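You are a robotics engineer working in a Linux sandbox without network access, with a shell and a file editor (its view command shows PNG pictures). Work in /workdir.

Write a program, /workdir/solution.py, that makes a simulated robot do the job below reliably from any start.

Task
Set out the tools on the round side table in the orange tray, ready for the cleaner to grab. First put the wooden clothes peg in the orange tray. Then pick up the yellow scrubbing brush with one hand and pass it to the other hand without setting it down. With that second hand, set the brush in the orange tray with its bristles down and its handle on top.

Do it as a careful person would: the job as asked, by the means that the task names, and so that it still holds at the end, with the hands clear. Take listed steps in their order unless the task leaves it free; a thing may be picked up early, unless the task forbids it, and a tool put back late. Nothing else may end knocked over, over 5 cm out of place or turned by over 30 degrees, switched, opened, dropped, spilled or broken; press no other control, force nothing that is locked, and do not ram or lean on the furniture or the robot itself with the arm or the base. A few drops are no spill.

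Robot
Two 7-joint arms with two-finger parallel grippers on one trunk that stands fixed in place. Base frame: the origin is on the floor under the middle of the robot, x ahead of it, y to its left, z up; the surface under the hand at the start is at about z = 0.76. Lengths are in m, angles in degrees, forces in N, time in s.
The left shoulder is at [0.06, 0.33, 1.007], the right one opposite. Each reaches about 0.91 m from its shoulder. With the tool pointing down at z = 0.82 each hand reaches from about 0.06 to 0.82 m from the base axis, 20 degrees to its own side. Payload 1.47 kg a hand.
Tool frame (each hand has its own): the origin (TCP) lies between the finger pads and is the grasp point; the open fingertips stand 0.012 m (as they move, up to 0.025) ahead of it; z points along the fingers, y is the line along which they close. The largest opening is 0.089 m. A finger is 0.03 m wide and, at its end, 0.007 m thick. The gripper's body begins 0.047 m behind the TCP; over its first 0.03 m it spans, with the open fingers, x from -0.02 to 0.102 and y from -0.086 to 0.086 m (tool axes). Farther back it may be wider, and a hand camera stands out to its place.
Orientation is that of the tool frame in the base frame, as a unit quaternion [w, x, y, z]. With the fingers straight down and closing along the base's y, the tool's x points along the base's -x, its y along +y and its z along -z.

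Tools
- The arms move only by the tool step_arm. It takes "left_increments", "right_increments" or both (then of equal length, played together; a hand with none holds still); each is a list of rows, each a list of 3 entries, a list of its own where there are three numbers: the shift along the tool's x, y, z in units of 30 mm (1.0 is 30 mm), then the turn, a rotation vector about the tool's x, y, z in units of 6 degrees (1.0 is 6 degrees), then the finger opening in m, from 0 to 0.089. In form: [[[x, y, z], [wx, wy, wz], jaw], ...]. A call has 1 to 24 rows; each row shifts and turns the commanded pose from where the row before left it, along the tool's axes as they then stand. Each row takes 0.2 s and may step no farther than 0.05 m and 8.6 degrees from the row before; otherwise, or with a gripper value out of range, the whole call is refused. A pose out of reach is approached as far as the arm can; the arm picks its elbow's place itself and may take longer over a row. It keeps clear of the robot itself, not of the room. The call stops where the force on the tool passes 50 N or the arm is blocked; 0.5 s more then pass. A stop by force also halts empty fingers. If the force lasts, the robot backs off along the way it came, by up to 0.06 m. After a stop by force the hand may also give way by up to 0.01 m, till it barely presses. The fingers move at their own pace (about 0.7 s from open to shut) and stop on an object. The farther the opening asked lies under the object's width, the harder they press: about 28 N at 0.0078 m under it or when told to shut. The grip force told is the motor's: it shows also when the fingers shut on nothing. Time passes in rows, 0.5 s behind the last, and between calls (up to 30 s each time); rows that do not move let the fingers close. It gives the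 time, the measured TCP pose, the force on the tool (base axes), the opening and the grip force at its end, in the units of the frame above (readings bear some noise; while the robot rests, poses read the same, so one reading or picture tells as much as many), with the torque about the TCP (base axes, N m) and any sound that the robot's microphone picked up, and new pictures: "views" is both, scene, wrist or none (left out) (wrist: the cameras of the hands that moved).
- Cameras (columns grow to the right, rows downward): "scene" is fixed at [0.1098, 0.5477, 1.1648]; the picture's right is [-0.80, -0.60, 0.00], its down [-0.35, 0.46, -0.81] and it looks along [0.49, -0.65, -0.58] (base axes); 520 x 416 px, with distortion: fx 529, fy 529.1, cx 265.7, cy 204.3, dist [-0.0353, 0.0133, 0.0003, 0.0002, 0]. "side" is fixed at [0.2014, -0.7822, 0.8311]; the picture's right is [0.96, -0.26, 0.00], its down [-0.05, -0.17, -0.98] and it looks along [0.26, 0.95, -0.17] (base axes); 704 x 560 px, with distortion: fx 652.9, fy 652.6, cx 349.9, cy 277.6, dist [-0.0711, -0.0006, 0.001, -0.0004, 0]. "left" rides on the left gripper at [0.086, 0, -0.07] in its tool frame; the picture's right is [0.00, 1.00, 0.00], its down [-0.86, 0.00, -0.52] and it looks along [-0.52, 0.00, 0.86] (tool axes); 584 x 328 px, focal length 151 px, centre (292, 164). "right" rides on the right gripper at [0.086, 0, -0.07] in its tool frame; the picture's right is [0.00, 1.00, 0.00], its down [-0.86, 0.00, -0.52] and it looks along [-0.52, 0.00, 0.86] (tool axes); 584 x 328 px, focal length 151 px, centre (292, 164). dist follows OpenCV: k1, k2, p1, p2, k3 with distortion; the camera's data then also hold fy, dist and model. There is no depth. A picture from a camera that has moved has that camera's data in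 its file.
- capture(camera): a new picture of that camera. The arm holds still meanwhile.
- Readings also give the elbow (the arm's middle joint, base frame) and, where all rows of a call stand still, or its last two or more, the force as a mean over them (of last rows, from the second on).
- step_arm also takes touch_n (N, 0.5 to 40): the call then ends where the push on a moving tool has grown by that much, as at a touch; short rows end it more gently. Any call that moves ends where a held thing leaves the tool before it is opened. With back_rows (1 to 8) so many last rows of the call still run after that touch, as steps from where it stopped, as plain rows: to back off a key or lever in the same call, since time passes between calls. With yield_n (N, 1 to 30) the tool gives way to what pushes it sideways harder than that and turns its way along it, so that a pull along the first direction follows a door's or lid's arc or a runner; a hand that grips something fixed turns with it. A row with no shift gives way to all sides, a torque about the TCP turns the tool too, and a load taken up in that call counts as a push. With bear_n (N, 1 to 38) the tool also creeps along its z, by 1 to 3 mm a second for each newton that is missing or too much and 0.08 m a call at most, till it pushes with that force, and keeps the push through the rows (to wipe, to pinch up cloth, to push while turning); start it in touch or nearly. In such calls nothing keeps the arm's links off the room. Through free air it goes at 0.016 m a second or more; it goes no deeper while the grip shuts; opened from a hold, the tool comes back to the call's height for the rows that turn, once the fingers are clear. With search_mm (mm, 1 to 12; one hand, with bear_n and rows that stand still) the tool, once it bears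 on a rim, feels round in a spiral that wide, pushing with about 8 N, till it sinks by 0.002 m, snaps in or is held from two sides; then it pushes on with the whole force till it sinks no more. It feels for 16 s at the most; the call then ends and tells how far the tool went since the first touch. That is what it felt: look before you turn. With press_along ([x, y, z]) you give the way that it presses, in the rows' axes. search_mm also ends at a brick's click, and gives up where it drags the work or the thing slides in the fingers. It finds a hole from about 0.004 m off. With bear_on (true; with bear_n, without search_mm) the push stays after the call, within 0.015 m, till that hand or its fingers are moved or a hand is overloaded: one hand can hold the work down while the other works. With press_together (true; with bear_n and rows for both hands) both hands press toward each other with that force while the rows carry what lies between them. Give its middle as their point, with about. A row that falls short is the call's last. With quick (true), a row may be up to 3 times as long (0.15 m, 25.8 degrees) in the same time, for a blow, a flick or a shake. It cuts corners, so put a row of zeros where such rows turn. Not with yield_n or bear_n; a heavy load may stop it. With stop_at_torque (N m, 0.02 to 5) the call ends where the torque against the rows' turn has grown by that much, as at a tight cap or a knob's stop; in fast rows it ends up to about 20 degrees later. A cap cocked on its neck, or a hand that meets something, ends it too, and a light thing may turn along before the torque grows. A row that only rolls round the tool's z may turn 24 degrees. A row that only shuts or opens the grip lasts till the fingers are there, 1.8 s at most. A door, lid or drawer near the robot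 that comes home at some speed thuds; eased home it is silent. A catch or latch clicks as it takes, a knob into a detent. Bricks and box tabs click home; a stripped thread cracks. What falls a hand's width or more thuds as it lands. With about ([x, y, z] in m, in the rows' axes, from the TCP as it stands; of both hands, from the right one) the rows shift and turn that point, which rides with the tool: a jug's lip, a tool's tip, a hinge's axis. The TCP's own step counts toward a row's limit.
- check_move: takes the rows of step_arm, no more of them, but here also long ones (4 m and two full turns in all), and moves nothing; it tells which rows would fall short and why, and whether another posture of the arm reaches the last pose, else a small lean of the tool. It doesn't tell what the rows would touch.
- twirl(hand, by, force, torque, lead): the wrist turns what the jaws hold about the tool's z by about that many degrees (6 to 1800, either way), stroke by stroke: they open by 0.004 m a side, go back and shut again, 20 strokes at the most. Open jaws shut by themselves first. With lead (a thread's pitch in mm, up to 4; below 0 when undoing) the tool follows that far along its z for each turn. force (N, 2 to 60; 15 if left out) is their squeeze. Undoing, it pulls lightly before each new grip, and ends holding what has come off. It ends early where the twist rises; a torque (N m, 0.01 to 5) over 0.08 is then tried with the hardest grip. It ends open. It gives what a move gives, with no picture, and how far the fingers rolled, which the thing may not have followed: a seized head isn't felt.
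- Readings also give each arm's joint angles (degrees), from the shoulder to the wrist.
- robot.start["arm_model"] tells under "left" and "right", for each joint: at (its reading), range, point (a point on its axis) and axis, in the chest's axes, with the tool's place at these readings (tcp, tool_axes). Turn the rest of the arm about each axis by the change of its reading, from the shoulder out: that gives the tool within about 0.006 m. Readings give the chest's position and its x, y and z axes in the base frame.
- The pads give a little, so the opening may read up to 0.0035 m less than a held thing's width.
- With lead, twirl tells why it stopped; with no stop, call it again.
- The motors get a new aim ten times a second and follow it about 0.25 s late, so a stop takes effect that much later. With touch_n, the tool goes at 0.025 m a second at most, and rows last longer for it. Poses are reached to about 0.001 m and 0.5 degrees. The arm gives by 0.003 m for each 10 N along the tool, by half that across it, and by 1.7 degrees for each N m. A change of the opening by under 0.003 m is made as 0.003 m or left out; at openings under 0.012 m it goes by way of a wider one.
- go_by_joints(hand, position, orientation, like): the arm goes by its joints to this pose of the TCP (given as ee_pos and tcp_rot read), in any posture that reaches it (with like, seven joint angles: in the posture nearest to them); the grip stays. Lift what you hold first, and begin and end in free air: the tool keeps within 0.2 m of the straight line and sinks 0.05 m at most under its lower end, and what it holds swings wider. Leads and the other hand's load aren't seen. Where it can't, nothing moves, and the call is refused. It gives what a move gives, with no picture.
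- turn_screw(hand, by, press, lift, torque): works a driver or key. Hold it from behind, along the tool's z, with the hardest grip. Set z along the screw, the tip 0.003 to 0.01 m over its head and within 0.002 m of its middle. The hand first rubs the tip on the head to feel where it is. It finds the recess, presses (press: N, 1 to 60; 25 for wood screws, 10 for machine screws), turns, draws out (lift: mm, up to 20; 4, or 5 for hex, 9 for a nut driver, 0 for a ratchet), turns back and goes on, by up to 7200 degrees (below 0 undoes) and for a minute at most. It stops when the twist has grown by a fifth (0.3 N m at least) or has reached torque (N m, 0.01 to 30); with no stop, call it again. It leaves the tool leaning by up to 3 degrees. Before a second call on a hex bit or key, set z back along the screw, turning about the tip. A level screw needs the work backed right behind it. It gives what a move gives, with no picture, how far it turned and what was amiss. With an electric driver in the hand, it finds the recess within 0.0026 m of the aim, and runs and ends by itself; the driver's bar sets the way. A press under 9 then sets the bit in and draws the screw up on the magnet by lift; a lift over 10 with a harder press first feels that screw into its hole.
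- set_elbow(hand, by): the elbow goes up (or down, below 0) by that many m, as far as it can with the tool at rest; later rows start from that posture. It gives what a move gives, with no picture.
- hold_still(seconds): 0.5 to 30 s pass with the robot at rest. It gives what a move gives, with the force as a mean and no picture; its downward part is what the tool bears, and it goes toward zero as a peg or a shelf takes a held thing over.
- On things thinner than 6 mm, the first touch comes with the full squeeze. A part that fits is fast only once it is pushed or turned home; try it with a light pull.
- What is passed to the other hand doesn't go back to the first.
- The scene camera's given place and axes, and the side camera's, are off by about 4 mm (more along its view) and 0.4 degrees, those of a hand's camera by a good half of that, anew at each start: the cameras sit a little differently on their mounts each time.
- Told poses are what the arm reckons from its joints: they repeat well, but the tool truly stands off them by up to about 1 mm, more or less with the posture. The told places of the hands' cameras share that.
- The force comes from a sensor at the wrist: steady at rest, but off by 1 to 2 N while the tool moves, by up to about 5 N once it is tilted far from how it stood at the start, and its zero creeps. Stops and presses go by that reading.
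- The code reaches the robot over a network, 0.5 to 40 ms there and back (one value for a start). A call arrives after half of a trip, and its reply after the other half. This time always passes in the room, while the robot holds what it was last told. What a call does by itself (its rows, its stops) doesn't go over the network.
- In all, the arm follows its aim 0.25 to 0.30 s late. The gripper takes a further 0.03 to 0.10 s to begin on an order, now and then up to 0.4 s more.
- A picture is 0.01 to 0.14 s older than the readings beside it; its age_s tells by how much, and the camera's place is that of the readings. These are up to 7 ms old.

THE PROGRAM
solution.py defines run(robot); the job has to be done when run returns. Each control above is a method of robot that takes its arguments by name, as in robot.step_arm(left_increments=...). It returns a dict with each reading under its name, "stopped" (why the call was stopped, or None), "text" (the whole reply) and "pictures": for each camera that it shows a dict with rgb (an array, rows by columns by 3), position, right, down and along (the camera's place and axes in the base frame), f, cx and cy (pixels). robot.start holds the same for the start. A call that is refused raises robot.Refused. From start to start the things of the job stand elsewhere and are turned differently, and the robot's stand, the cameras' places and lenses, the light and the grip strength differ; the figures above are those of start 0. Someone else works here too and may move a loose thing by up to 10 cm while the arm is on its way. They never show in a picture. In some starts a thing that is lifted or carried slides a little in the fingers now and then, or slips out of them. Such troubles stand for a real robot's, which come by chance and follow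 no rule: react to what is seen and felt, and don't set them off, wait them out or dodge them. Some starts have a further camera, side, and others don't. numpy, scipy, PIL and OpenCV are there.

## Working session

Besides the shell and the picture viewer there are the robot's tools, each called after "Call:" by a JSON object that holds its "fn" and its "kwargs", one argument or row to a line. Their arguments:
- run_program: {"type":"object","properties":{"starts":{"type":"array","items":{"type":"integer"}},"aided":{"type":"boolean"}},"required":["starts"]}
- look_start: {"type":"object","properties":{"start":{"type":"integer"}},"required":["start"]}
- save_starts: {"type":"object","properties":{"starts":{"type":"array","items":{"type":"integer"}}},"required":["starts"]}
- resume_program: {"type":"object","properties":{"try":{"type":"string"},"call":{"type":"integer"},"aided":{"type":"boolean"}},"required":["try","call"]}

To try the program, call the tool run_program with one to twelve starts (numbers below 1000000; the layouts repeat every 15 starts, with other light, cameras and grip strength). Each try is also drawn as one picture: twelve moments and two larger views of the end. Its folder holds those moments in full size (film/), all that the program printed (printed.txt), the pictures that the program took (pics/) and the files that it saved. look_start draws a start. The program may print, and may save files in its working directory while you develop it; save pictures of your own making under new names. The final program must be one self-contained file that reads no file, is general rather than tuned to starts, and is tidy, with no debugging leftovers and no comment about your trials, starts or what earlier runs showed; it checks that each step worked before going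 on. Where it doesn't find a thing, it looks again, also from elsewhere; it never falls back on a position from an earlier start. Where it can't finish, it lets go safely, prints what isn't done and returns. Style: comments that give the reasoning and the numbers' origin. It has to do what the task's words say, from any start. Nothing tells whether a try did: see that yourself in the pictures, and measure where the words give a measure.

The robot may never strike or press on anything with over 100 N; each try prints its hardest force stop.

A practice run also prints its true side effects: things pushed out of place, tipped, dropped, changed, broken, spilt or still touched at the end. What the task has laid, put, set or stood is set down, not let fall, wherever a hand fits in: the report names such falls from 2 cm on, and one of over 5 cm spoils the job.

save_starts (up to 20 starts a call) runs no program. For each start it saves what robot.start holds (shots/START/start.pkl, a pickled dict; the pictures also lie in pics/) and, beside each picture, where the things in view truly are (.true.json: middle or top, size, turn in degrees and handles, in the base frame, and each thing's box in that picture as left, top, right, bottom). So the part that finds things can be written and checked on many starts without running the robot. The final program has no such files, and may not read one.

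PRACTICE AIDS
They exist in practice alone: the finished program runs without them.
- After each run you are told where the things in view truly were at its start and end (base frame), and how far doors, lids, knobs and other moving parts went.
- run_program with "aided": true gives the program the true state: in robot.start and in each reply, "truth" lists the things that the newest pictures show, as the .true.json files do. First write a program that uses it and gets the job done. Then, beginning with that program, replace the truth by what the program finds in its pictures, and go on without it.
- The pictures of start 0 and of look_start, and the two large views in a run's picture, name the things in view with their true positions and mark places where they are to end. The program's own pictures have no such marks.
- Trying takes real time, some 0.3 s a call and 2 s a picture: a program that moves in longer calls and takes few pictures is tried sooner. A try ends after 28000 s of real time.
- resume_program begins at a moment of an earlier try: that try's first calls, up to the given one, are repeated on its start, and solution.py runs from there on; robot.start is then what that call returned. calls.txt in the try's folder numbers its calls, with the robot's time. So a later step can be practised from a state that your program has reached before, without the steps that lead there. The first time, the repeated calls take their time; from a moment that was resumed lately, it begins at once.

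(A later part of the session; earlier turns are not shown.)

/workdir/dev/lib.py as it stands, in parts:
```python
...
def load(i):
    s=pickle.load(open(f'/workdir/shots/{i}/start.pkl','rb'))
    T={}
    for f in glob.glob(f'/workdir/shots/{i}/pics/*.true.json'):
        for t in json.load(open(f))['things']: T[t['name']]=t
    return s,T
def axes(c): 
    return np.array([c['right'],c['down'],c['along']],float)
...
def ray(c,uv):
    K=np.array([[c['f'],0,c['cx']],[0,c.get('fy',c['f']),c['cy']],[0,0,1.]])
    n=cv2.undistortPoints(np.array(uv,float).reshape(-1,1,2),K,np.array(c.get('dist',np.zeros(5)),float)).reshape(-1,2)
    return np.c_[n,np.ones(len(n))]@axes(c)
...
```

View /workdir/dev/m1.png

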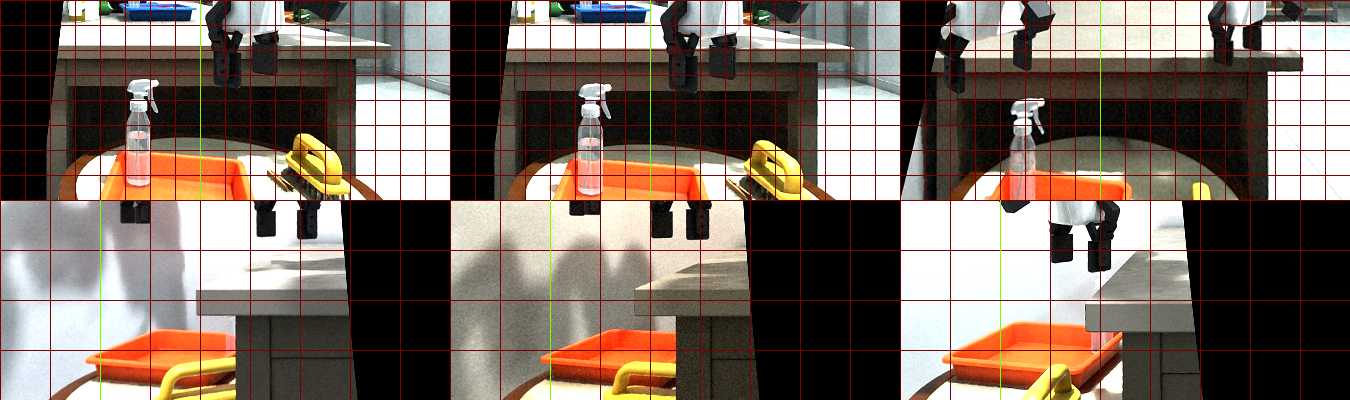

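```bash
cd /workdir; mkdir -p src; cat > src/a_geom.py <<'E'
import cv2
import numpy as np
from scipy.optimize import least_squares, minimize
from scipy.spatial.transform import Rotation

HANDS = ("left", "right")
UP = np.array([0.0, 0.0, 1.0])

# ---------------------------------------------------------------------------
# Sizes (m). They were measured on the furniture, the tools and the gripper.
# Where anything stands is always found in the pictures.
# ---------------------------------------------------------------------------
TABLE_Z = 0.521                         # top of the round side table
TABLE_R, INLAY_R = 0.279, 0.243         # its wooden edge and its pale inlay
TRAY_RIM = np.array([0.135, 0.114])     # half sizes of the tray's rim
TRAY_FLOOR = np.array([0.113, 0.092])   # half sizes of its floor
TRAY_H, FLOOR_Z = 0.045, TABLE_Z + 0.003
BOTTLE_R, BOTTLE_H = 0.0215, 0.185
PEG_L, PEG_W, PEG_H = 0.072, 0.012, 0.010
# The brush's frame: origin under the middle of the bristles, x to the pointed
# nose, z up to the handle. BAR is the middle of the handle's straight part.
BAR = np.array([-0.009, 0.0, 0.075])
BAR_W = 0.0255


def unit(v):
    return v / np.linalg.norm(v, axis=-1, keepdims=True)


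def turn(axis, degrees):
    return Rotation.from_euler(axis, degrees, degrees=True).as_matrix()


def angle_of(rotation):
    return np.degrees(np.arccos(np.clip((np.trace(rotation) - 1) / 2, -1, 1)))


def heading(vector):
    return np.degrees(np.arctan2(vector[1], vector[0]))


def wrap(degrees, low=-180.0, span=360.0):
    return (degrees - low) % span + low


def ramp(x, zero, one):
    return np.clip((x - zero) / (one - zero), 0.0, 1.0)


class Pose:
    """A place p and axes R (columns); `a @ b` chains poses, a(x) maps points."""

    def __init__(self, p=(0, 0, 0), R=np.eye(3)):
        self.p, self.R = np.array(p, float), np.array(R, float)

    def __matmul__(self, other):
        return Pose(self(other.p), self.R @ other.R)

    def __call__(self, points):
        return np.asarray(points, float) @ self.R.T + self.p

    def local(self, points):
        return (np.asarray(points, float) - self.p) @ self.R

    def inverse(self):
        return Pose(-self.p @ self.R, self.R.T)

    def moved(self, shift):
        return Pose(self.p + shift, self.R)

    def yaw(self):
        return heading(self.R[:, 0])

    def tilt(self):
        return np.degrees(np.arccos(np.clip(self.R[2, 2], -1, 1)))


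def flat_pose(x, y, z, yaw):
    return Pose((x, y, z), turn("z", yaw))


class Shape:
    """A union of capsules: segments from a to b with radii r."""

    def __init__(self, a, b, r):
        self.a, self.b, self.r = np.array(a, float), np.array(b, float), np.array(r, float)

    @staticmethod
    def chains(*chains):
        """Each chain is (radius, point, point, ...)."""
        rows = [(a, b, r) for r, *points in chains for a, b in zip(points, points[1:])]
        return Shape(*zip(*rows))

    def __add__(self, other):
        return Shape(np.vstack([self.a, other.a]), np.vstack([self.b, other.b]), np.r_[self.r, other.r])

    def at(self, pose):
        return Shape(pose(self.a), pose(self.b), self.r)

    def balls(self):
        """Centres and radii of balls, no more than a radius apart, that fill it."""
        counts = np.ceil(np.linalg.norm(self.b - self.a, axis=1) / np.maximum(self.r, 0.007)).astype(int) + 1
        centres = [np.linspace(a, b, n) for a, b, n in zip(self.a, self.b, counts)]
        return np.vstack(centres), np.repeat(self.r, counts)

    def distance(self, points):
        """From each point to the surface (below 0 inside)."""
        e = self.b - self.a
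        along = points @ e.T - (self.a * e).sum(1)
        square = (points ** 2).sum(1)[:, None] - 2 * points @ self.a.T + (self.a ** 2).sum(1)
        length = np.maximum((e * e).sum(1), 1e-12)
        t = np.clip(along / length, 0, 1)
        return (np.sqrt(np.maximum(square - 2 * t * along + t * t * length, 0)) - self.r).min(1)

    def misses(self, origin, rays):
        """By how much each unit ray misses each capsule, and how far along the ray."""
        a, e = self.a - origin, self.b - self.a
        ad, ed = rays @ a.T, rays @ e.T
        aa, ae, ee = (a * a).sum(1) - ad ** 2, (a * e).sum(1) - ad * ed, (e * e).sum(1) - ed ** 2
        t = np.clip(-ae / np.maximum(ee, 1e-12), 0, 1)
        return np.sqrt(np.maximum(aa + 2 * t * ae + t * t * ee, 0)) - self.r, ad + t * ed

    def miss(self, origin, rays):
        return self.misses(origin, rays)[0].min(1)


def mirrored(*chains):
    return [(r, *[(x, s * y, z) for x, y, z in points]) for s in (1, -1) for r, *points in chains]


# The brush's yellow part, fitted to its outline: the plate's edge and filling,
# and the loop, whose oval section is two tubes side by side.
BRUSH_YELLOW = Shape.chains(*mirrored(
    (0.007, (0.074, 0, 0.028), (0.074, 0.005, 0.028), (0.044, 0.0255, 0.028),
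     (-0.074, 0.0172, 0.028), (-0.074, 0, 0.028)),
    (0.007, (0.054, 0.015, 0.028), (-0.074, 0.010, 0.028)),
    (0.007, (0.074, 0.005, 0.028), (-0.074, 0.003, 0.028)),
    (0.009, (0.054, 0.0038, 0.036), (0.048, 0.0038, 0.064), (0.0347, 0.0038, 0.075),
     (-0.0528, 0.0038, 0.075), (-0.0652, 0.0038, 0.066), (-0.0663, 0.0038, 0.036))))
BRUSH = BRUSH_YELLOW + Shape.chains(*mirrored(
    (0.009, (0.060, 0.003, 0.009), (0.042, 0.020, 0.009), (-0.068, 0.014, 0.009), (-0.068, 0, 0.009))))
PEG = Shape.chains((PEG_W / 2, (-0.030, 0, 0), (0.030, 0, 0)))


def tip_reach(jaw):
    """How far the fingertips stand ahead of the TCP: the linkage swings on an arc."""
    return float(np.interp(jaw, (0.03, 0.045, 0.06, 0.072, 0.089), (0.025, 0.0235, 0.021, 0.018, 0.0124)))


def finger_shape(jaw):
    tip, pad = tip_reach(jaw), jaw / 2
    return Shape.chains(*mirrored(
        *[(0.004, (x, pad + 0.004, tip - 0.004), (x, pad + 0.004, tip - 0.040)) for x in (-0.012, 0, 0.012)],
        (0.006, (0, pad + 0.007, tip - 0.015), (0, pad + 0.007, tip - 0.040))))


def body_shape(jaw):
    """The rest of a hand in its tool frame: linkage, housing, flange, camera and back plate."""
    root = (0, jaw / 2 + 0.008, tip_reach(jaw) - 0.046)
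    knuckle = (0, 0.047 + 0.385 * jaw, -0.040 - 0.29 * jaw)
    return Shape.chains(
        *mirrored((0.008, root, knuckle, (0, 0.044, -0.080)), (0.012, root, (0, 0.018, -0.055))),
        *[(0.012, (x, -0.041, -0.058), (x, 0.041, -0.058)) for x in (-0.010, 0.018)],
        *[(0.030, (0.005, -0.024, z), (0.005, 0.024, z)) for z in (-0.082, -0.108)],
        (0.037, (0, -0.012, -0.135), (0, 0.012, -0.135)),
        (0.044, (0, 0, -0.160), (0, 0, -0.260)),
        (0.014, (0, -0.048, -0.165), (0, 0.048, -0.165)),
        (0.020, (0.093, -0.003, -0.081), (0.093, 0.003, -0.081)),
        (0.007, (0.080, 0, -0.090), (0.035, 0, -0.122)),
        *[(0.015, (-0.042, -0.008, z), (-0.042, 0.008, z)) for z in (-0.093, -0.108)])


def hand_shape(jaw):
    return finger_shape(jaw) + body_shape(jaw)


def box_distance(points, half, radius=0.0):
    """Signed distance to a box with rounded corners, in as many dimensions as `half` has."""
    d = np.abs(points) - half + radius
    return np.linalg.norm(np.maximum(d, 0), axis=-1) + np.minimum(d.max(-1), 0) - radius
E
cat > src/b_see.py <<'E'


# ---------------------------------------------------------------------------
# Seeing
# ---------------------------------------------------------------------------
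class View:
    """One picture with its camera, its colour classes and what the robot hides in it."""

    def __init__(self, name, picture, robot_shape):
        self.on_hand, self.robot = name in HANDS, robot_shape
        self.origin = np.array(picture["position"], float)
        self.axes = np.array([picture["right"], picture["down"], picture["along"]], float)
        self.K = np.array([[picture["f"], 0, picture["cx"]],
                           [0, picture.get("fy", picture["f"]), picture["cy"]], [0, 0, 1]], float)
        self.dist = np.array(picture.get("dist", np.zeros(5)), float)
        # A fixed camera's pose is about three times less sure at the table than a hand camera's.
        self.weight = 1.0 if self.on_hand else 0.35
        self.rgb = cv2.GaussianBlur(np.asarray(picture["rgb"], np.float32)[..., :3] / 255, (0, 0), 0.6)
        hue, sat, val = cv2.split(cv2.cvtColor(self.rgb, cv2.COLOR_RGB2HSV))
        hue = wrap(hue, -60)
        # Hue and saturation hardly change in shadow. Hues: tray 12-17, the table's
        # edge 18-23, peg 28-38, brush 42-54; the inlay's saturation stays under 0.35.
        lit = ramp(val, 0.04, 0.08)
        self.yellow = ramp(hue, 35, 41) * ramp(hue, 72, 62) * ramp(sat, 0.40, 0.54) * lit
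        self.orange = ramp(hue, 21, 17) * ramp(hue, -5, 2) * ramp(sat, 0.58, 0.72) * lit
        self.wood = ramp(hue, 21, 26) * ramp(hue, 45, 39) * ramp(sat, 0.28, 0.44) * lit
        self.brown = ramp(hue, 8, 14) * ramp(hue, 30, 25) * ramp(sat, 0.40, 0.55) * lit
        self.hue, self.sat, self.val = hue, sat, val

    def project(self, points):
        """Pixels of points; those behind or far beside the camera land outside the picture."""
        q = (points - self.origin) @ self.axes.T
        depth = np.maximum(q[..., 2], 1e-6)
        x, y = np.clip(q[..., 0] / depth, -3, 3), np.clip(q[..., 1] / depth, -3, 3)
        k1, k2, p1, p2, k3 = self.dist
        r2 = np.minimum(x * x + y * y, 1.0)
        k = 1 + r2 * (k1 + r2 * (k2 + r2 * k3))
        u = x * k + 2 * p1 * x * y + p2 * (r2 + 2 * x * x)
        v = y * k + p1 * (r2 + 2 * y * y) + 2 * p2 * x * y
        return np.stack([self.K[0, 0] * u + self.K[0, 2], self.K[1, 1] * v + self.K[1, 2]], -1)

    def rays(self, pixels):
        flat = cv2.undistortPoints(np.asarray(pixels, float).reshape(-1, 1, 2), self.K, self.dist)[:, 0]
        return unit(np.c_[flat, np.ones(len(flat))] @ self.axes)

    def on_plane(self, rays, z):
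        return self.origin + rays * ((z - self.origin[2]) / np.minimum(rays[:, 2:], -1e-3))

    def sample(self, image, points):
        """The image's values at a 2-d array of points; 0 outside the picture."""
        pixels = self.project(points).astype(np.float32)
        return cv2.remap(image.astype(np.float32), pixels[..., 0], pixels[..., 1], cv2.INTER_LINEAR)

    def hidden(self, points, shape, margin=0.002):
        """Whether the shape stands between the camera and each point."""
        offsets = points.reshape(-1, 3) - self.origin
        ranges = np.linalg.norm(offsets, axis=1, keepdims=True)
        miss, depth = shape.misses(self.origin, offsets / ranges)
        # A hand camera sits inside its own housing, which hides nothing.
        return ((miss < margin) & (depth > 0.035) & (depth < ranges)).any(1).reshape(points.shape[:-1])

    def outline(self, mask, most=160):
        """Rays through the edge of a soft mask, leaving out the picture's border."""
        x, y, w, h = cv2.boundingRect((mask > 0.5).astype(np.uint8))
        if w == 0:
            return np.zeros((0, 3))
        x, y = max(x - 2, 0), max(y - 2, 0)
        fine = cv2.resize(mask[y:y + h + 4, x:x + w + 4], None, fx=3, fy=3) > 0.5
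        contours, _ = cv2.findContours(fine.astype(np.uint8), cv2.RETR_LIST, cv2.CHAIN_APPROX_NONE)
        # Short contours are highlights and grain.
        longest = max(len(c) for c in contours)
        pixels = np.vstack([c[:, 0] for c in contours if len(c) >= 0.15 * longest]) / 3 - 1 / 3 + (x, y)
        pixels = pixels[((pixels > 1) & (pixels < np.array(mask.shape[::-1]) - 2)).all(1)]
        return self.rays(pixels[::len(pixels) // most + 1]) if len(pixels) else np.zeros((0, 3))

    def blobs(self, image, centre, reach, z, least_area):
        """The image with only those patches left that lie near `centre` at height z and are
        big enough (area as seen from the camera), and the rays through their middles."""
        count, labels, stats, middles = cv2.connectedComponentsWithStats((image > 0.5).astype(np.uint8))
        rays = self.rays(np.nan_to_num(middles))
        places = self.on_plane(rays, z)
        # A pixel at angle a from the optical axis covers cos(a)^3 / f^2 of solid angle.
        areas = (stats[:, cv2.CC_STAT_AREA] * (rays @ self.axes[2]) ** 3
                 * ((places - self.origin) ** 2).sum(1) / self.K[0, 0] ** 2)
        keep = (np.linalg.norm(places[:, :2] - centre[:2], axis=1) < reach) & (areas > least_area)
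        keep[0] = False
        near = cv2.dilate(keep[labels].astype(np.uint8), np.ones((3, 3), np.uint8))
        return image * near, places[keep], areas[keep]


def grid(centre, half, step, z):
    ticks = np.arange(-round(half / step), round(half / step) + 1) * step
    x, y = np.meshgrid(centre[0] + ticks, centre[1] + ticks)
    return np.stack([x, y, np.full_like(x, z)], -1)


def find_table(views):
    """The middle of the table's top, or None: where a brown ring surrounds a pale one."""
    points = grid((0.6, 0.0), 0.6, 0.004, TABLE_Z)     # all the floor plan that the arms reach
    radius = np.linalg.norm(grid((0, 0), 0.3, 0.004, 0), axis=-1)
    edge = ((radius > INLAY_R) & (radius < TABLE_R - 0.008)).astype(np.float32)
    beside = ((radius > INLAY_R - 0.028) & (radius < INLAY_R)).astype(np.float32)
    kernel = edge / edge.sum() - beside / beside.sum()
    score = sum(view.weight * cv2.filter2D(view.sample(view.brown * ramp(view.val, 0.62, 0.5), points),
                                           -1, kernel, borderType=cv2.BORDER_CONSTANT) for view in views)
    best = np.unravel_index(score.argmax(), score.shape)
    return points[best] if score[best] > 0.1 * sum(view.weight for view in views) else None


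def fit(residuals, start, scale=0.0015, steps=25):
    """Robust least squares; edges that something else cuts off count as outliers."""
    return least_squares(lambda q: residuals(q) / scale, start, loss="cauchy", max_nfev=steps,
                         ftol=1e-4, xtol=1e-4, x_scale="jac")


def tray_miss(view, rays, tray):
    """By how much rays miss the tray: it is the hull of its rim, its lip and its foot."""
    levels = ((TRAY_H - 0.002, TRAY_RIM), (TRAY_H - 0.008, TRAY_RIM), (0.001, TRAY_FLOOR + 0.002))
    gaps = [box_distance(tray.local(view.on_plane(rays, TABLE_Z + z))[:, :2], half, 0.02) for z, half in levels]
    return np.min(gaps, axis=0)


def find_tray(views, table):
    """The tray's pose, or None, from the outline of the largest orange patch."""
    edges, guesses = [], []
    for view in views:
        # The table's edge is nearly as red, but only about a third as bright.
        bright = np.percentile(view.val[view.orange > 0.9], 80) if (view.orange > 0.9).any() else 1.0
        orange = view.orange * np.maximum(ramp(view.val, 0.42 * bright, 0.58 * bright), ramp(view.hue, 15, 12))
        mask, places, areas = view.blobs(orange, table, TABLE_R, TABLE_Z + TRAY_H / 2, 0.004)
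        rays = view.outline(mask)
        if len(rays) > 30:
            edges.append((view, rays[~view.hidden(view.on_plane(rays, TABLE_Z + TRAY_H), view.robot, 0.005)]))
            guesses.append((areas.max(), places[areas.argmax()]))
    if not edges:
        return None

    def gaps(q):
        return np.concatenate([view.weight * tray_miss(view, rays, flat_pose(q[0], q[1], TABLE_Z, q[2]))
                               for view, rays in edges])

    guess = max(guesses, key=lambda g: g[0])[1]
    rough = min((fit(gaps, (*guess[:2], yaw), 0.006) for yaw in range(0, 180, 30)), key=lambda f: f.cost)
    q = fit(gaps, rough.x).x
    return flat_pose(q[0], q[1], TABLE_Z, q[2]) if np.mean(np.abs(gaps(q)) < 0.004) > 0.4 else None


def find_bottle(views, tray):
    """The foot of the clear bottle in the tray, or None: it pales the orange behind it."""
    spots = grid((0, 0), 0.11, 0.005, FLOOR_Z - TABLE_Z).reshape(-1, 3)
    spots = tray(spots[box_distance(spots[:, :2], TRAY_FLOOR) < -0.012])
    bottles = Shape(spots + BOTTLE_R * UP, spots + 0.10 * UP, np.full(len(spots), BOTTLE_R))
    score = np.zeros(len(spots))
    for view in views:
        points = grid((0, 0), 0.135, 0.006, TRAY_H).reshape(-1, 3)
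        points = tray(points[box_distance(points[:, :2], TRAY_RIM, 0.02) < -0.006])
        points = points[~view.hidden(points, view.robot, 0.006)]
        if len(points) == 0:
            continue
        pale = ramp(view.sat, 0.72, 0.6) * ramp(view.hue, 24, 20) * ramp(view.val, 0.12, 0.2)
        votes = view.sample(pale - view.orange, points[None])[0]
        score += votes @ (bottles.misses(view.origin, unit(points - view.origin))[0] < 0)
    return spots[score.argmax()] if score.max() > 20 else None


def brush_edges(views, centre, reach):
    """Per view the rays along the brush's yellow outline, and places to start fitting from."""
    edges, guesses = [], []
    for view in views:
        mask, places, areas = view.blobs(view.yellow, centre, reach, centre[2], 0.0004)
        rays = view.outline(mask)
        if len(rays):
            # Where a finger cuts the outline off, it isn't the brush's own.
            far = view.origin + rays * np.linalg.norm(centre - view.origin)
            rays = rays[~view.hidden(far, view.robot, 0.002)]
        if len(rays) > 25:
            edges.append((view, rays))
            guesses.append((areas.sum(), np.average(places, axis=0, weights=areas)))
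    return edges, [place for _, place in sorted(guesses, key=lambda g: -g[0])]


def brush_gaps(edges, pose):
    shape = BRUSH_YELLOW.at(pose)
    return np.concatenate([view.weight * shape.miss(view.origin, rays) for view, rays in edges])


def brush_match(edges, pose):
    """The share of the outline that the pose explains to 3 mm."""
    weights = np.concatenate([np.full(len(rays), view.weight) for view, rays in edges])
    return np.average(np.abs(brush_gaps(edges, pose)) < 0.003, weights=weights)


def resting_brush(x, y, z, yaw, roll):
    """The brush with its plate's middle over (x, y), rolled about its length, lying on height z."""
    R = turn("z", yaw) @ turn("x", roll)
    shape = BRUSH.at(Pose(R=R))
    lowest = (np.minimum(shape.a[:, 2], shape.b[:, 2]) - shape.r).min()
    return Pose(np.array([x, y, 0]) - R[:, 2] * (0.045, 0.045, 0) + (z - lowest) * UP, R)


def find_brush(views, table, rolls=(0,)):
    """The pose of the brush at rest and how well it matches, or (None, 0)."""
    edges, guesses = brush_edges(views, table + 0.05 * UP, TABLE_R + 0.04)
    if not edges:
        return None, 0.0
    thinned = [(view, rays[::3]) for view, rays in edges]
    tries = []
    for roll in rolls:
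        def gaps(q, some=thinned):
            return brush_gaps(some, resting_brush(q[0], q[1], TABLE_Z, q[2], roll))

        rough = sorted((fit(gaps, (*guesses[0][:2], yaw), 0.005, 10) for yaw in range(0, 360, 45)),
                       key=lambda f: f.cost)
        tries += [(fit(lambda q: gaps(q, edges), f.x), roll) for f in rough[:3]]
    best, roll = min(tries, key=lambda t: t[0].cost)
    pose = resting_brush(best.x[0], best.x[1], TABLE_Z, best.x[2], roll)
    return pose, brush_match(edges, pose)
E
cat > dev/ev.py <<'E'
import sys,time;sys.path.insert(0,'dev')
from lib import load
exec(open('src/a_geom.py').read()+open('src/b_see.py').read())
def tool(s,h):
    q=s[h+'_tcp_rot'];return Pose(s[h+'_ee_pos'],Rotation.from_quat([*q[1:],q[0]]).as_matrix())
def views_of(s,cams=('left','right','scene','side')):
    rb=hand_shape(s['left_grip_width']).at(tool(s,'left'))+hand_shape(s['right_grip_width']).at(tool(s,'right'))
    return [View(c,s['pictures'][c],rb) for c in cams if c in s['pictures']]
if __name__=='__main__':
  E=[]
  for i in range(60):
    s,T=load(i);V=views_of(s,('left','right','scene'));t0=time.time()
    tc=np.array(T['plastic tray']['centre'])+[.0125,-.1315,0]
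    tb=find_table(V);t1=time.time();tr=find_tray(V,tb);t2=time.time();bo=find_bottle(V,tr);t3=time.time();br,m=find_brush(V,tb);t4=time.time()
    e=np.r_[(tb-tc)[:2]*1e3,(tr.p-T['plastic tray']['centre'])[:2]*1e3,wrap(tr.yaw()+57,-90,180),(bo-T['spray bottle']['centre'])[:2]*1e3 if bo is not None else (99,99),(br.p-T['scrubbing brush']['centre'])[:2]*1e3,wrap(br.yaw()-T['scrubbing brush']['yaw']),m*100]
    E.append(e)
    if (abs(e[:-1])>7).any() or m<.7:print(i,e.round())
  np.set_printoptions(suppress=True,linewidth=200)
  E=np.array(E);print(np.median(E,0).round(1),E.std(0).round(1),np.diff([t0,t1,t2,t3,t4]).round(2))
E
export OMP_NUM_THREADS=1; python3 dev/ev.py
```

```text
0 [ 2.  1.  0. -1. -0. -1. -3.  1. -1. -2. 55.]
2 [-2.  2. -0.  3.  0. -2.  1.  1.  1. -1. 64.]
4 [-1.  4.  6. -3.  0.  1. -6.  5. -3. -2. 51.]
9 [-2.  1. -1. -0.  0. -4. -8. -2. -2. -0. 71.]
10 [-2.  8. -4.  1.  1. -1.  3. -4. -2. -2. 59.]Traceback (most recent call last):
  File "/workdir/dev/ev.py", line 14, in <module>
    tb=find_table(V);t1=time.time();tr=find_tray(V,tb);t2=time.time();bo=find_bottle(V,tr);t3=time.time();br,m=find_brush(V,tb);t4=time.time()
                                                                         ~~~~~~~~~~~^^^^^^
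  File "<string>", line 331, in find_bottle
TypeError: 'NoneType' object is not callable
```

```bash
cd /workdir; cat > dev/t.py <<'E'
import sys;sys.path.insert(0,'dev')
from ev import *
rows=[]
for i,c in ((11,'left'),(4,'left'),(0,'left'),(10,'left'),(11,'right')):
    s,T=load(i);v=views_of(s,(c,))[0]
    im=(v.rgb[:,:,::-1]*255).astype(np.uint8)
    k=(np.dstack([v.wood,v.yellow,v.orange])*255).astype(np.uint8)
    x0=0 if c=='left' else 200
    rows.append(np.vstack([im[:240,x0:x0+340],k[:240,x0:x0+340]]))
cv2.imwrite('dev/m1.png',np.hstack(rows))
s,T=load(11)
for v in views_of(s):
    u=v.project(np.array(T['plastic tray']['centre'])).round().astype(int);print(v.rgb[u[1],u[0]],v.hue[u[1],u[0]])
E
python3 dev/t.py
```

```text
[0.99943656 0.5818719  0.3361214 ] 22.229294
[0.12091734 0.09742729 0.09415804] 7.330307
[0.9971668  0.50832945 0.2752932 ] 19.369278
[0.99856967 0.6001207  0.31711236] 24.917923
```

View /workdir/dev/m1.png

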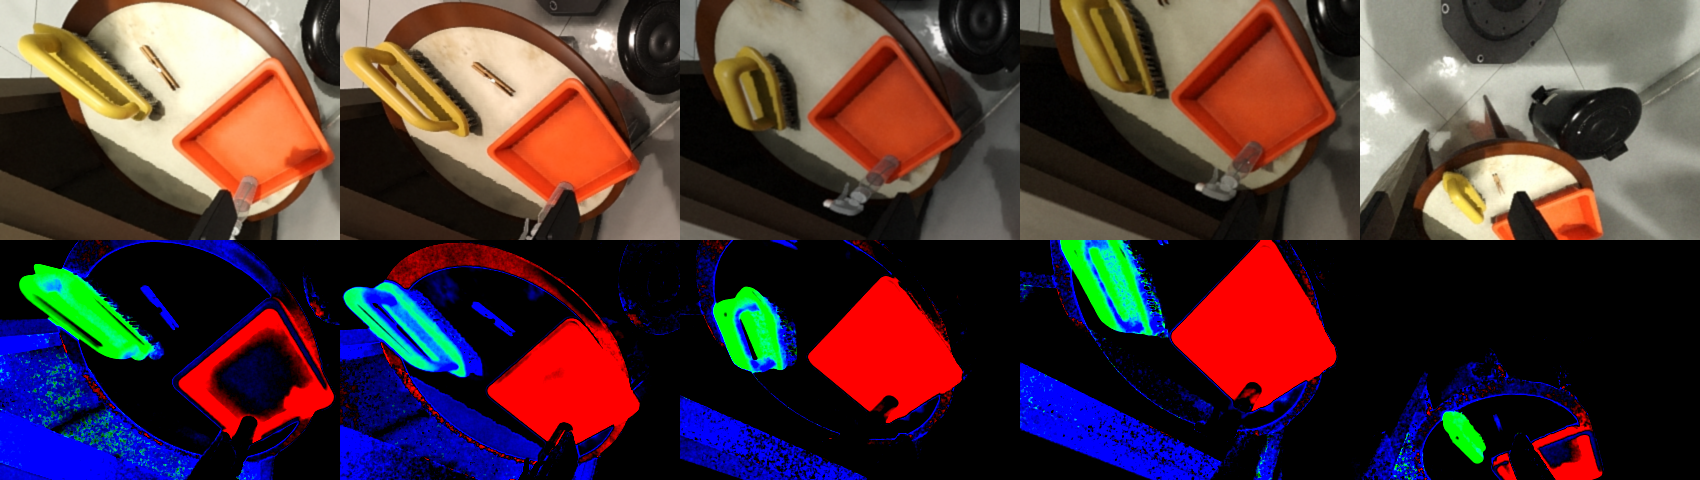

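```bash
cd /workdir; cat > dev/col.py <<'E'
import sys;sys.path.insert(0,'dev')
from ev import *
rng=np.random.default_rng(0)
D={k:[] for k in('brush','peg','tray','rim','top')};W=[]
for i in range(60):
    s,T=load(i)
    tc=np.array(T['plastic tray']['centre'])+[.0125,-.1315,0];tc[2]=.521
    P=lambda n,z:flat_pose(*T[n]['centre'][:2],z,T[n]['yaw'])
    br=P('scrubbing brush',.521);tr=P('plastic tray',.521);pg=P('clothes peg',.526);bo=np.array(T['spray bottle']['centre'])
    for v in views_of(s,('left','right')):
        H,Wd=v.val.shape;y,x=np.mgrid[:H:2,:Wd:2];px=np.c_[x.ravel(),y.ravel()];r=v.rays(px);q=v.on_plane(r,.521)
        c=v.on_plane(r,.76)-tc;ok=(np.linalg.norm(q-tc,axis=1)<.36)&((c[:,0]-c[:,1])*.707<.075)
        px,r,q=px[ok],r[ok],q[ok];ok=~v.hidden(q,v.robot+Shape.chains((.035,bo-.07*UP,bo+.1*UP)),.006);px,r,q=px[ok],r[ok],q[ok]
        rad=np.linalg.norm(q-tc,axis=1);mb=BRUSH_YELLOW.at(br).miss(v.origin,r);mB=BRUSH.at(br).miss(v.origin,r);mt=tray_miss(v,r,tr);mp=PEG.at(pg).miss(v.origin,r)
        free=(mB>.008)&(mt>.008)&(mp>.008);rgb=v.rgb[px[:,1],px[:,0]]
        L={'brush':mb<-.004,'tray':(mt<-.008)&(mB>.008),'peg':(mp<-.003)&(mB>.008)&(mt>.008),'rim':free&(rad>.252)&(rad<.27),'top':free&(rad<.235)}
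        t=rgb[L['top']];t=t[(t.max(1)<.93)]
        if len(t)<100:continue
        t=t[t.max(1)>np.median(t.max(1))];w=np.median(t/t.mean(1,keepdims=True),0);W.append([*w,np.median(rgb[L['top']].max(1))])
        for k,m in L.items():
            a=rgb[m];a=a[rng.permutation(len(a))[:150]];D[k].append(np.c_[a,np.tile(W[-1],(len(a),1))])
W=np.array(W);w0=np.median(W,0);print(len(W),np.percentile(W,[0,10,50,90,100],axis=0).round(3))
col={'brush':(0,200,200),'peg':(255,0,0),'tray':(0,0,255),'rim':(0,0,0),'top':(0,180,0)}
im=np.full((1000,1600,3),255,np.uint8)
for row,wb in enumerate((0,1)):
  for k in('top','brush','tray','rim','peg'):
    a=np.vstack(D[k]);rgb=a[:,:3]*((w0[:3]/a[:,3:6]) if wb else 1)
    h=cv2.cvtColor(rgb.astype('f')[None],cv2.COLOR_RGB2HSV)[0];x=np.clip(h[:,0]*10,0,799).astype(int)
    for X,Y in((x,h[:,1]),(x+800,a[:,:3].max(1))):
        Y=(row*500+499-np.clip(Y,0,1)*499).astype(int);im[Y,X]=col[k]
for k in range(0,1600,100):cv2.line(im,(k,0),(k,999),(200,200,200))
for k in range(0,1000,100):cv2.line(im,(0,k),(1599,k),(200,200,200))
cv2.imwrite('dev/m1.png',im)
E
python3 dev/col.py
```

```text
Traceback (most recent call last):
  File "/workdir/dev/col.py", line 9, in <module>
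    br=P('scrubbing brush',.521);tr=P('plastic tray',.521);pg=P('clothes peg',.526);bo=np.array(T['spray bottle']['centre'])
                                                                                                ~^^^^^^^^^^^^^^^^
KeyError: 'spray bottle'
```

View /workdir/dev/m1.png

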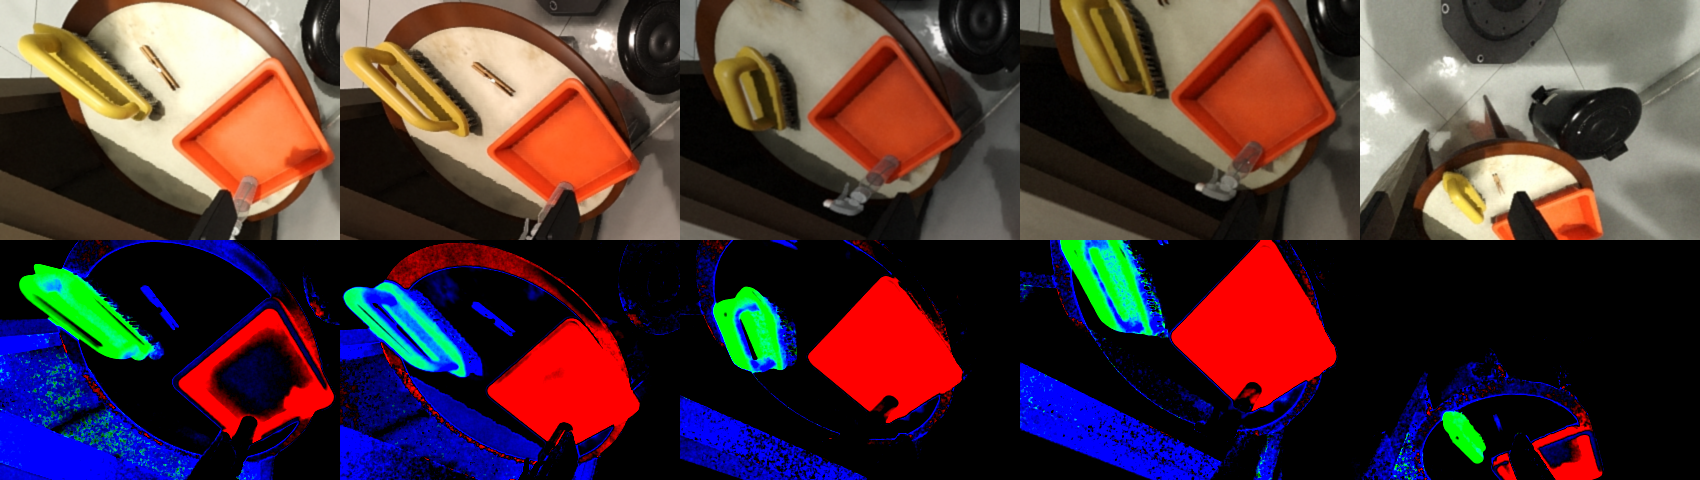

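```bash
cd /workdir; python3 - <<'E'
s=open('dev/lib.py').read()
s=s.replace("    return s,T\n","    if i>=15:T={**load(i%15)[1],**T}\n    return s,T\n")
open('dev/lib.py','w').write(s)
E
python3 dev/col.py
```

```text
120 [[0.992 0.995 0.78  0.199]
 [1.033 1.028 0.837 0.494]
 [1.075 1.036 0.89  0.605]
 [1.122 1.048 0.927 0.774]
 [1.226 1.07  0.964 0.981]]
```

View /workdir/dev/m1.png

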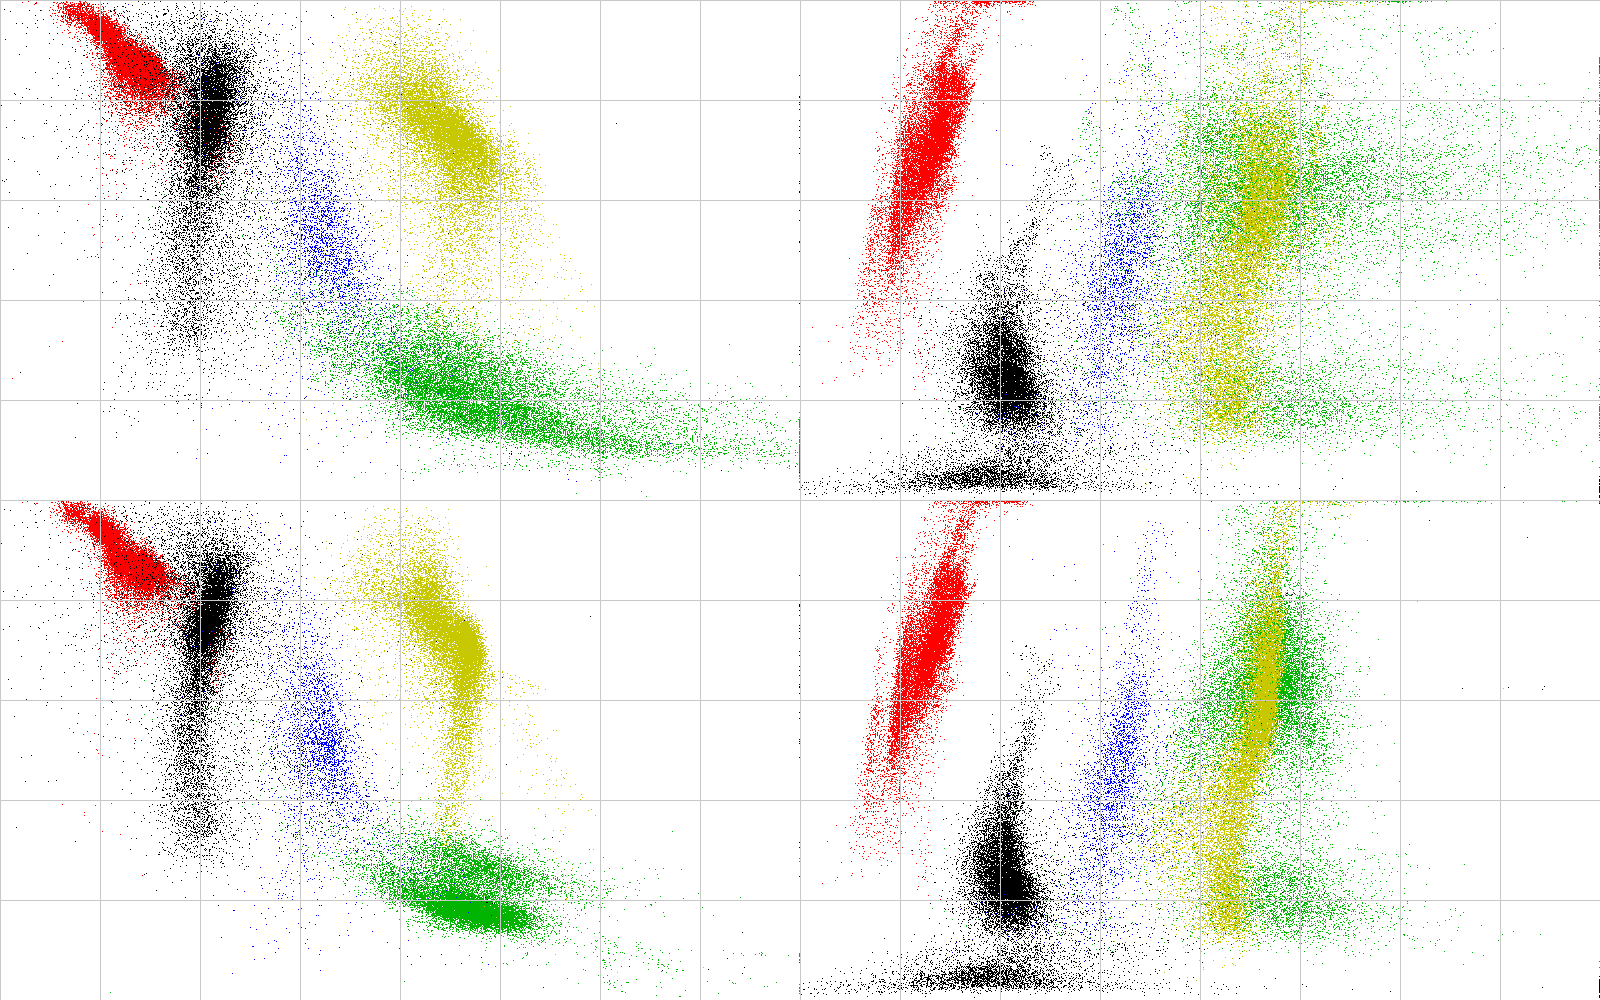

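```bash
cd /workdir; python3 - <<'E'
s=open('src/b_see.py').read()
a=s.index('class View:');b=s.index('    def on_plane')
s=s[:a]+'''class View:
    """One picture of a hand camera, its colour classes and what the robot hides in it."""

    def __init__(self, hand, picture, robot_shape, gains=(1, 1, 1)):
        self.hand, self.robot = hand, robot_shape
        self.origin = np.array(picture["position"], float)
        self.axes = np.array([picture["right"], picture["down"], picture["along"]], float)
        self.f, self.middle = picture["f"], np.array([picture["cx"], picture["cy"]])
        self.rgb = cv2.GaussianBlur(np.asarray(picture["rgb"], np.float32)[..., :3] / 255, (0, 0), 0.6)
        self.classify(gains)

    def classify(self, gains):
        """Soft masks by hue and saturation, which hardly change in shadow.

        The camera's tone curve adds 10 degrees of hue from black to white, and 5 more where
        red is clipped. Without that the hues are: tray 7-14, the table's edge 20-26,
        peg 28-36, brush 38-48. The inlay's saturation stays under 0.35.
        """
        hue, self.sat, _ = cv2.split(cv2.cvtColor(self.rgb * np.float32(gains), cv2.COLOR_RGB2HSV))
        self.val = self.rgb.max(-1)
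        self.hue = hue = wrap(hue, -60) - 10 * (self.val - 0.5) - 5 * ramp(self.val, 0.97, 1.0)
        lit = ramp(self.val, 0.05, 0.09)
        self.orange = lit * ramp(hue, -5, 2) * ramp(hue, 20, 16) * ramp(self.sat, 0.50, 0.64)
        self.brown = lit * ramp(hue, 15, 19) * ramp(hue, 31, 27) * ramp(self.sat, 0.40, 0.55)
        self.wood = lit * ramp(hue, 25, 29) * ramp(hue, 42, 37) * ramp(self.sat, 0.26, 0.42)
        self.yellow = lit * ramp(hue, 34, 40) * ramp(hue, 66, 58) * ramp(self.sat, 0.40, 0.56)

    def white_balance(self, table):
        """Channel gains that give the table's inlay its own cream colour; None if little of it shows."""
        points = grid(table, INLAY_R, 0.01, TABLE_Z).reshape(-1, 3)
        points = points[np.linalg.norm(points - table, axis=1) < INLAY_R - 0.015]
        colours = self.sample(self.rgb, points[~self.hidden(points, self.robot, 0.005)])
        top, low = colours.max(1), colours.min(1)
        colours = colours[(low > 0.55 * top) & (top > 0.12) & (top < 0.95)]
        if len(colours) < 100:
            return None
        colours = colours[colours.max(1) >= np.percentile(colours.max(1), 60)]
        return INLAY_COLOUR / np.median(colours / colours.mean(1, keepdims=True), axis=0)

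    def project(self, points):
        """Pixels of points; those behind the camera land outside the picture."""
        q = (points - self.origin) @ self.axes.T
        return self.middle + self.f * np.clip(q[..., :2] / np.maximum(q[..., 2:], 1e-6), -5, 5)

    def rays(self, pixels):
        return unit(np.c_[(pixels - self.middle) / self.f, np.ones(len(pixels))] @ self.axes)

'''+s[b:]
a=s.index('    def sample(');b=s.index('    def hidden')
s=s[:a]+'''    def sample(self, image, points):
        """The image's values at a list or a grid of points; 0 outside the picture."""
        pixels = self.project(points).astype(np.float32)
        if pixels.ndim == 2:
            return self.sample(image, points[:, None])[:, 0] if len(points) else image[0, :0]
        return cv2.remap(np.float32(image), pixels[..., 0], pixels[..., 1], cv2.INTER_LINEAR)

'''+s[b:]
s=s.replace('self.K[0, 0]','self.f').replace('view.weight * ','').replace('0.1 * sum(view.weight for view in views)','0.1 * len(views)')
s=s.replace('view.sample(view.brown * ramp(view.val, 0.62, 0.5), points)','view.sample(view.brown, points)')
s=s.replace('''        # The table's edge is nearly as red, but only about a third as bright.
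        bright = np.percentile(view.val[view.orange > 0.9], 80) if (view.orange > 0.9).any() else 1.0
        orange = view.orange * np.maximum(ramp(view.val, 0.42 * bright, 0.58 * bright), ramp(view.hue, 15, 12))
        mask, places, areas = view.blobs(orange,''','''        mask, places, areas = view.blobs(view.orange,''')
s=s.replace('''    weights = np.concatenate([np.full(len(rays), view.weight) for view, rays in edges])
    return np.average(np.abs(brush_gaps(edges, pose)) < 0.003, weights=weights)''','''    return np.mean(np.abs(brush_gaps(edges, pose)) < 0.003)''')
s=s.replace("view.sample(pale - view.orange, points[None])[0]","view.sample(pale - view.orange, points)")
s+='''

def peg_template(x, y):
    """Weights, at places in the peg's own frame, for the peg itself and for a band around it."""
    gap = box_distance(np.stack([x, y], -1), np.array([PEG_L, PEG_W]) / 2)
    return ramp(gap, 0.0015, -0.0015), ramp(gap, 0.003, 0.006) * ramp(gap, 0.016, 0.013)


def find_peg(views, centre, reach, covers, tray):
    """The lying peg's pose within reach of centre and its score (1 is perfect), or (None, 0).

    The pictures are laid flat at the height of the peg's middle and searched for a bar of wood
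    colour that has none around it. `covers` is what else may hide the table.
    """
    step = 0.002
    points = grid(centre, reach + PEG_L / 2 + 0.016, step, TABLE_Z + PEG_H / 2)
    in_tray = box_distance(tray.local(points)[..., :2], TRAY_FLOOR) < 0
    points[in_tray, 2] += FLOOR_Z - TABLE_Z
    wood, seen = np.zeros((2, *in_tray.shape), np.float32)
    for view in views:
        coarse = points[::2, ::2]
        at_rim = view.on_plane(unit(coarse.reshape(-1, 3) - view.origin), TABLE_Z + TRAY_H)
        over_rim = box_distance(tray.local(at_rim)[:, :2], TRAY_RIM, 0.02).reshape(coarse.shape[:2]) < 0.003
        free = ~view.hidden(coarse, view.robot + covers) & ~(over_rim & ~in_tray[::2, ::2])
        free = np.kron(free, np.ones((2, 2)))[:len(points), :len(points)]
        # Nearer views are sharper and count for more.
        weight = free * view.sample(np.ones_like(view.wood), points) * 0.09 / ((points - view.origin) ** 2).sum(-1)
        wood += weight * view.sample(view.wood, points)
        seen += weight
    known = ramp(seen, 0.0, 0.1)
    wood = np.float32(known * wood / np.maximum(seen, 1e-6))
    allowed = np.linalg.norm(points[..., :2] - centre[:2], axis=-1) < reach

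    def scores(yaw, shift=(0, 0)):
        offsets = (grid((0, 0), 0.054, step, 0) - (*shift, 0)) @ turn("z", yaw)
        bar, band = peg_template(offsets[..., 0], offsets[..., 1])
        return np.float32(bar / bar.sum() - band / band.sum())

    maps = np.array([cv2.filter2D(wood, -1, scores(yaw), borderType=cv2.BORDER_CONSTANT) * allowed
                     for yaw in range(0, 180, 10)])
    k, row, column = np.unravel_index(maps.argmax(), maps.shape)
    patch = np.pad(wood, 27)[row:row + 55, column:column + 55]
    best = minimize(lambda q: -(patch * scores(q[2], q[:2] / 1000)).sum(), (0, 0, 10 * k), method="Nelder-Mead",
                    options={"initial_simplex": np.vstack([np.zeros(3), np.diag([2, 2, 4])]) + (0, 0, 10 * k),
                             "xatol": 0.1, "fatol": 1e-3})
    x, y, z = points[row, column] + (*best.x[:2] / 1000, 0)
    return flat_pose(x, y, z, best.x[2]), -best.fun
'''
open('src/b_see.py','w').write(s)
s=open('src/a_geom.py').read()
s=s.replace("TRAY_RIM = np","INLAY_COLOUR = np.array([1.075, 1.036, 0.89])    # red, green and blue over their mean\nTRAY_RIM = np",1)
open('src/a_geom.py','w').write(s)
E
cat > dev/ev.py <<'E'
import sys,time;sys.path.insert(0,'dev')
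from lib import load
exec(open('src/a_geom.py').read()+open('src/b_see.py').read())
np.set_printoptions(suppress=True,linewidth=200)
def tool(s,h):
    q=s[h+'_tcp_rot'];return Pose(s[h+'_ee_pos'],Rotation.from_quat([*q[1:],q[0]]).as_matrix())
def views_of(s,cams=('left','right')):
    rb=hand_shape(s['left_grip_width']).at(tool(s,'left'))+hand_shape(s['right_grip_width']).at(tool(s,'right'))
    return [View(c,s['pictures'][c],rb) for c in cams if c in s['pictures']]
if __name__=='__main__':
  E=[]
  for i in range(60):
    s,T=load(i);V=views_of(s);t0=time.time()
    tc=np.array(T['plastic tray']['centre'])+[.0125,-.1315,0]
    tb=find_table(V)
    for v in V:
        g=v.white_balance(tb)
        if g is not None:v.classify(g)
    t1=time.time();tr=find_tray(V,tb);t2=time.time();bo=find_bottle(V,tr);t3=time.time();br,m=find_brush(V,tb);t4=time.time()
    if br is None:print(i,'no brush');continue
    pg,sc=find_peg(V,tb,TABLE_R,BRUSH.at(br),tr);t5=time.time()
    e=np.r_[(tb-tc)[:2]*1e3,(tr.p-T['plastic tray']['centre'])[:2]*1e3,wrap(tr.yaw()+57,-90,180),(bo-T['spray bottle']['centre'])[:2]*1e3 if bo is not None else (99,99),(br.p-T['scrubbing brush']['centre'])[:2]*1e3,wrap(br.yaw()-T['scrubbing brush']['yaw']),(pg.p-T['clothes peg']['centre'])[:2]*1e3,wrap(pg.yaw()-T['clothes peg']['yaw'],-90,180),m*100,sc*100]
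    E.append(e)
    if (abs(e[:-2])>8).any() or m<.6 or sc<.35:print(i,e.round())
  E=np.array(E);print(np.median(E,0).round(1),'\n',(1.48*np.median(abs(E-np.median(E,0)),0)).round(1),np.diff([t0,t1,t2,t3,t4,t5]).round(2))
E
export OMP_NUM_THREADS=1; python3 dev/ev.py
```

```text
0 [ -2.   5.  -0.  -1.  -0.  -2.  -3.   1.  -1.  -2. 437. 145.  49.  57.  55.]
3 [-5.  1. -3.  1.  0. -8. -3. -1. -0.  1. -2. -3.  1. 69. 72.]
4 [ 3.  4.  3.  2. -0.  7. -6.  6. -3. -2.  2.  2. -4. 42. 63.]
5 [ -2.   4.  -3.   0.  -0.  -4.  -1.  17. -81. -47.  -1.  -1.  -1.  50.  80.]
9 [-2.  1. -2. -0.  0. -1. -6. -2. -2. -1. -2. -1.  1. 57. 85.]
10 [-2.  5. -5.  1.  1. -2.  4. -4. -2. -0. 11.  0.  8. 71. 46.]
11 [-5.  3. -0.  4. -0. -9.  3. -2.  1.  0. -1.  1.  1. 65. 73.]
12 [-8. -0. -4. -1. -0. -5. -2. -3. -1.  1. -3.  1. -1. 78. 86.]
14 [-1.  0. -5.  2.  0. 99. 99. -5.  0. -1. -3.  1. -0. 50. 83.]
15 [ -2.   5.  -3.  -2.  -0.  -4.  -5.  -1.  -2.  -2. 362.  80. -28.  42.  33.]
18 [-9. -3. -2. -4.  0. -3. -5. -2. -5. -0. -2. -5. -0. 80. 72.]
19 [-1.  8. -3.  5.  0. -5.  5. -1. -6. -1. -2. -2.  3. 53. 58.]
20 [  2.   4.  -5.  -0.   0.   1.  -2.  24.  12. 148.   1.  -3.  -0.  42.  83.]
21 [  3.   8.  -1.   4.  -1.   1.   3.  15.  -4. 176.   0.   1.  -2.  55.  68.]
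24 [-2.  9. -5.  3.  0. -6.  2. -3. -1. -0. -4. -1. -2. 72. 76.]
33 [-9. -3. -4. -0.  1. -9. -3. -2. -4.  2. -4. -5.  1. 80. 74.]
35 [-10.  -4.  -1.  -4.   0.  -3.  -4.  -1.  -4.   2.   1.  -5.  -1.  65.  76.]
38 [ -7.  -0.  -2.  -3.  -0. -10.  -3.   0.  -5.   0.   3.  -6.  -2.  67.  71.]
42 [-8. -4. -1. -4.  0. -9. -2. -1. -6. -0. -1. -1. -1. 65. 77.]
45 [-6.  9. -6.  1.  0. -3.  2.  1.  5. -2. -8. -3. -2. 33. 78.]
50 [ -2.   4.  -2.  -0.   0.  -3.  -0.  36. -12. -83.   0.   0.  -1.  42.  72.]
51 [-9.  4. -5. -2.  1. -8.  2. -2. -2. -0. -2. -3.  1. 61. 72.]
54 [-6.  9. -5.  4. -0. -4. -3. -3.  0. -1. -5.  4. -1. 72. 86.]
55 [-6.  5. -6. -0.  1. -6. -1. -4.  7. -6. -6.  2.  2. 44. 69.]
57 [ -4.   4.  -2.   2.   0.  -5.  -4.  -1.   4.   1. 345.  89. -63.  74.  44.]
58 [ -7.   6.  -2.   1.   0. -13.   5.   0.   2.  -0.  -1.   0.  -1.  57.  80.]
[-4.5  3.5 -2.   0.7  0.1 -2.6 -2.1 -0.6 -1.4 -0.2 -1.2 -0.8 -0.4 69.  76.5] 
 [ 3.   1.5  2.1  2.3  0.4  3.   3.3  1.7  2.4  1.   2.   3.   1.2 13.1  6.4] [0.04 0.07 0.12 0.06 0.25]
```

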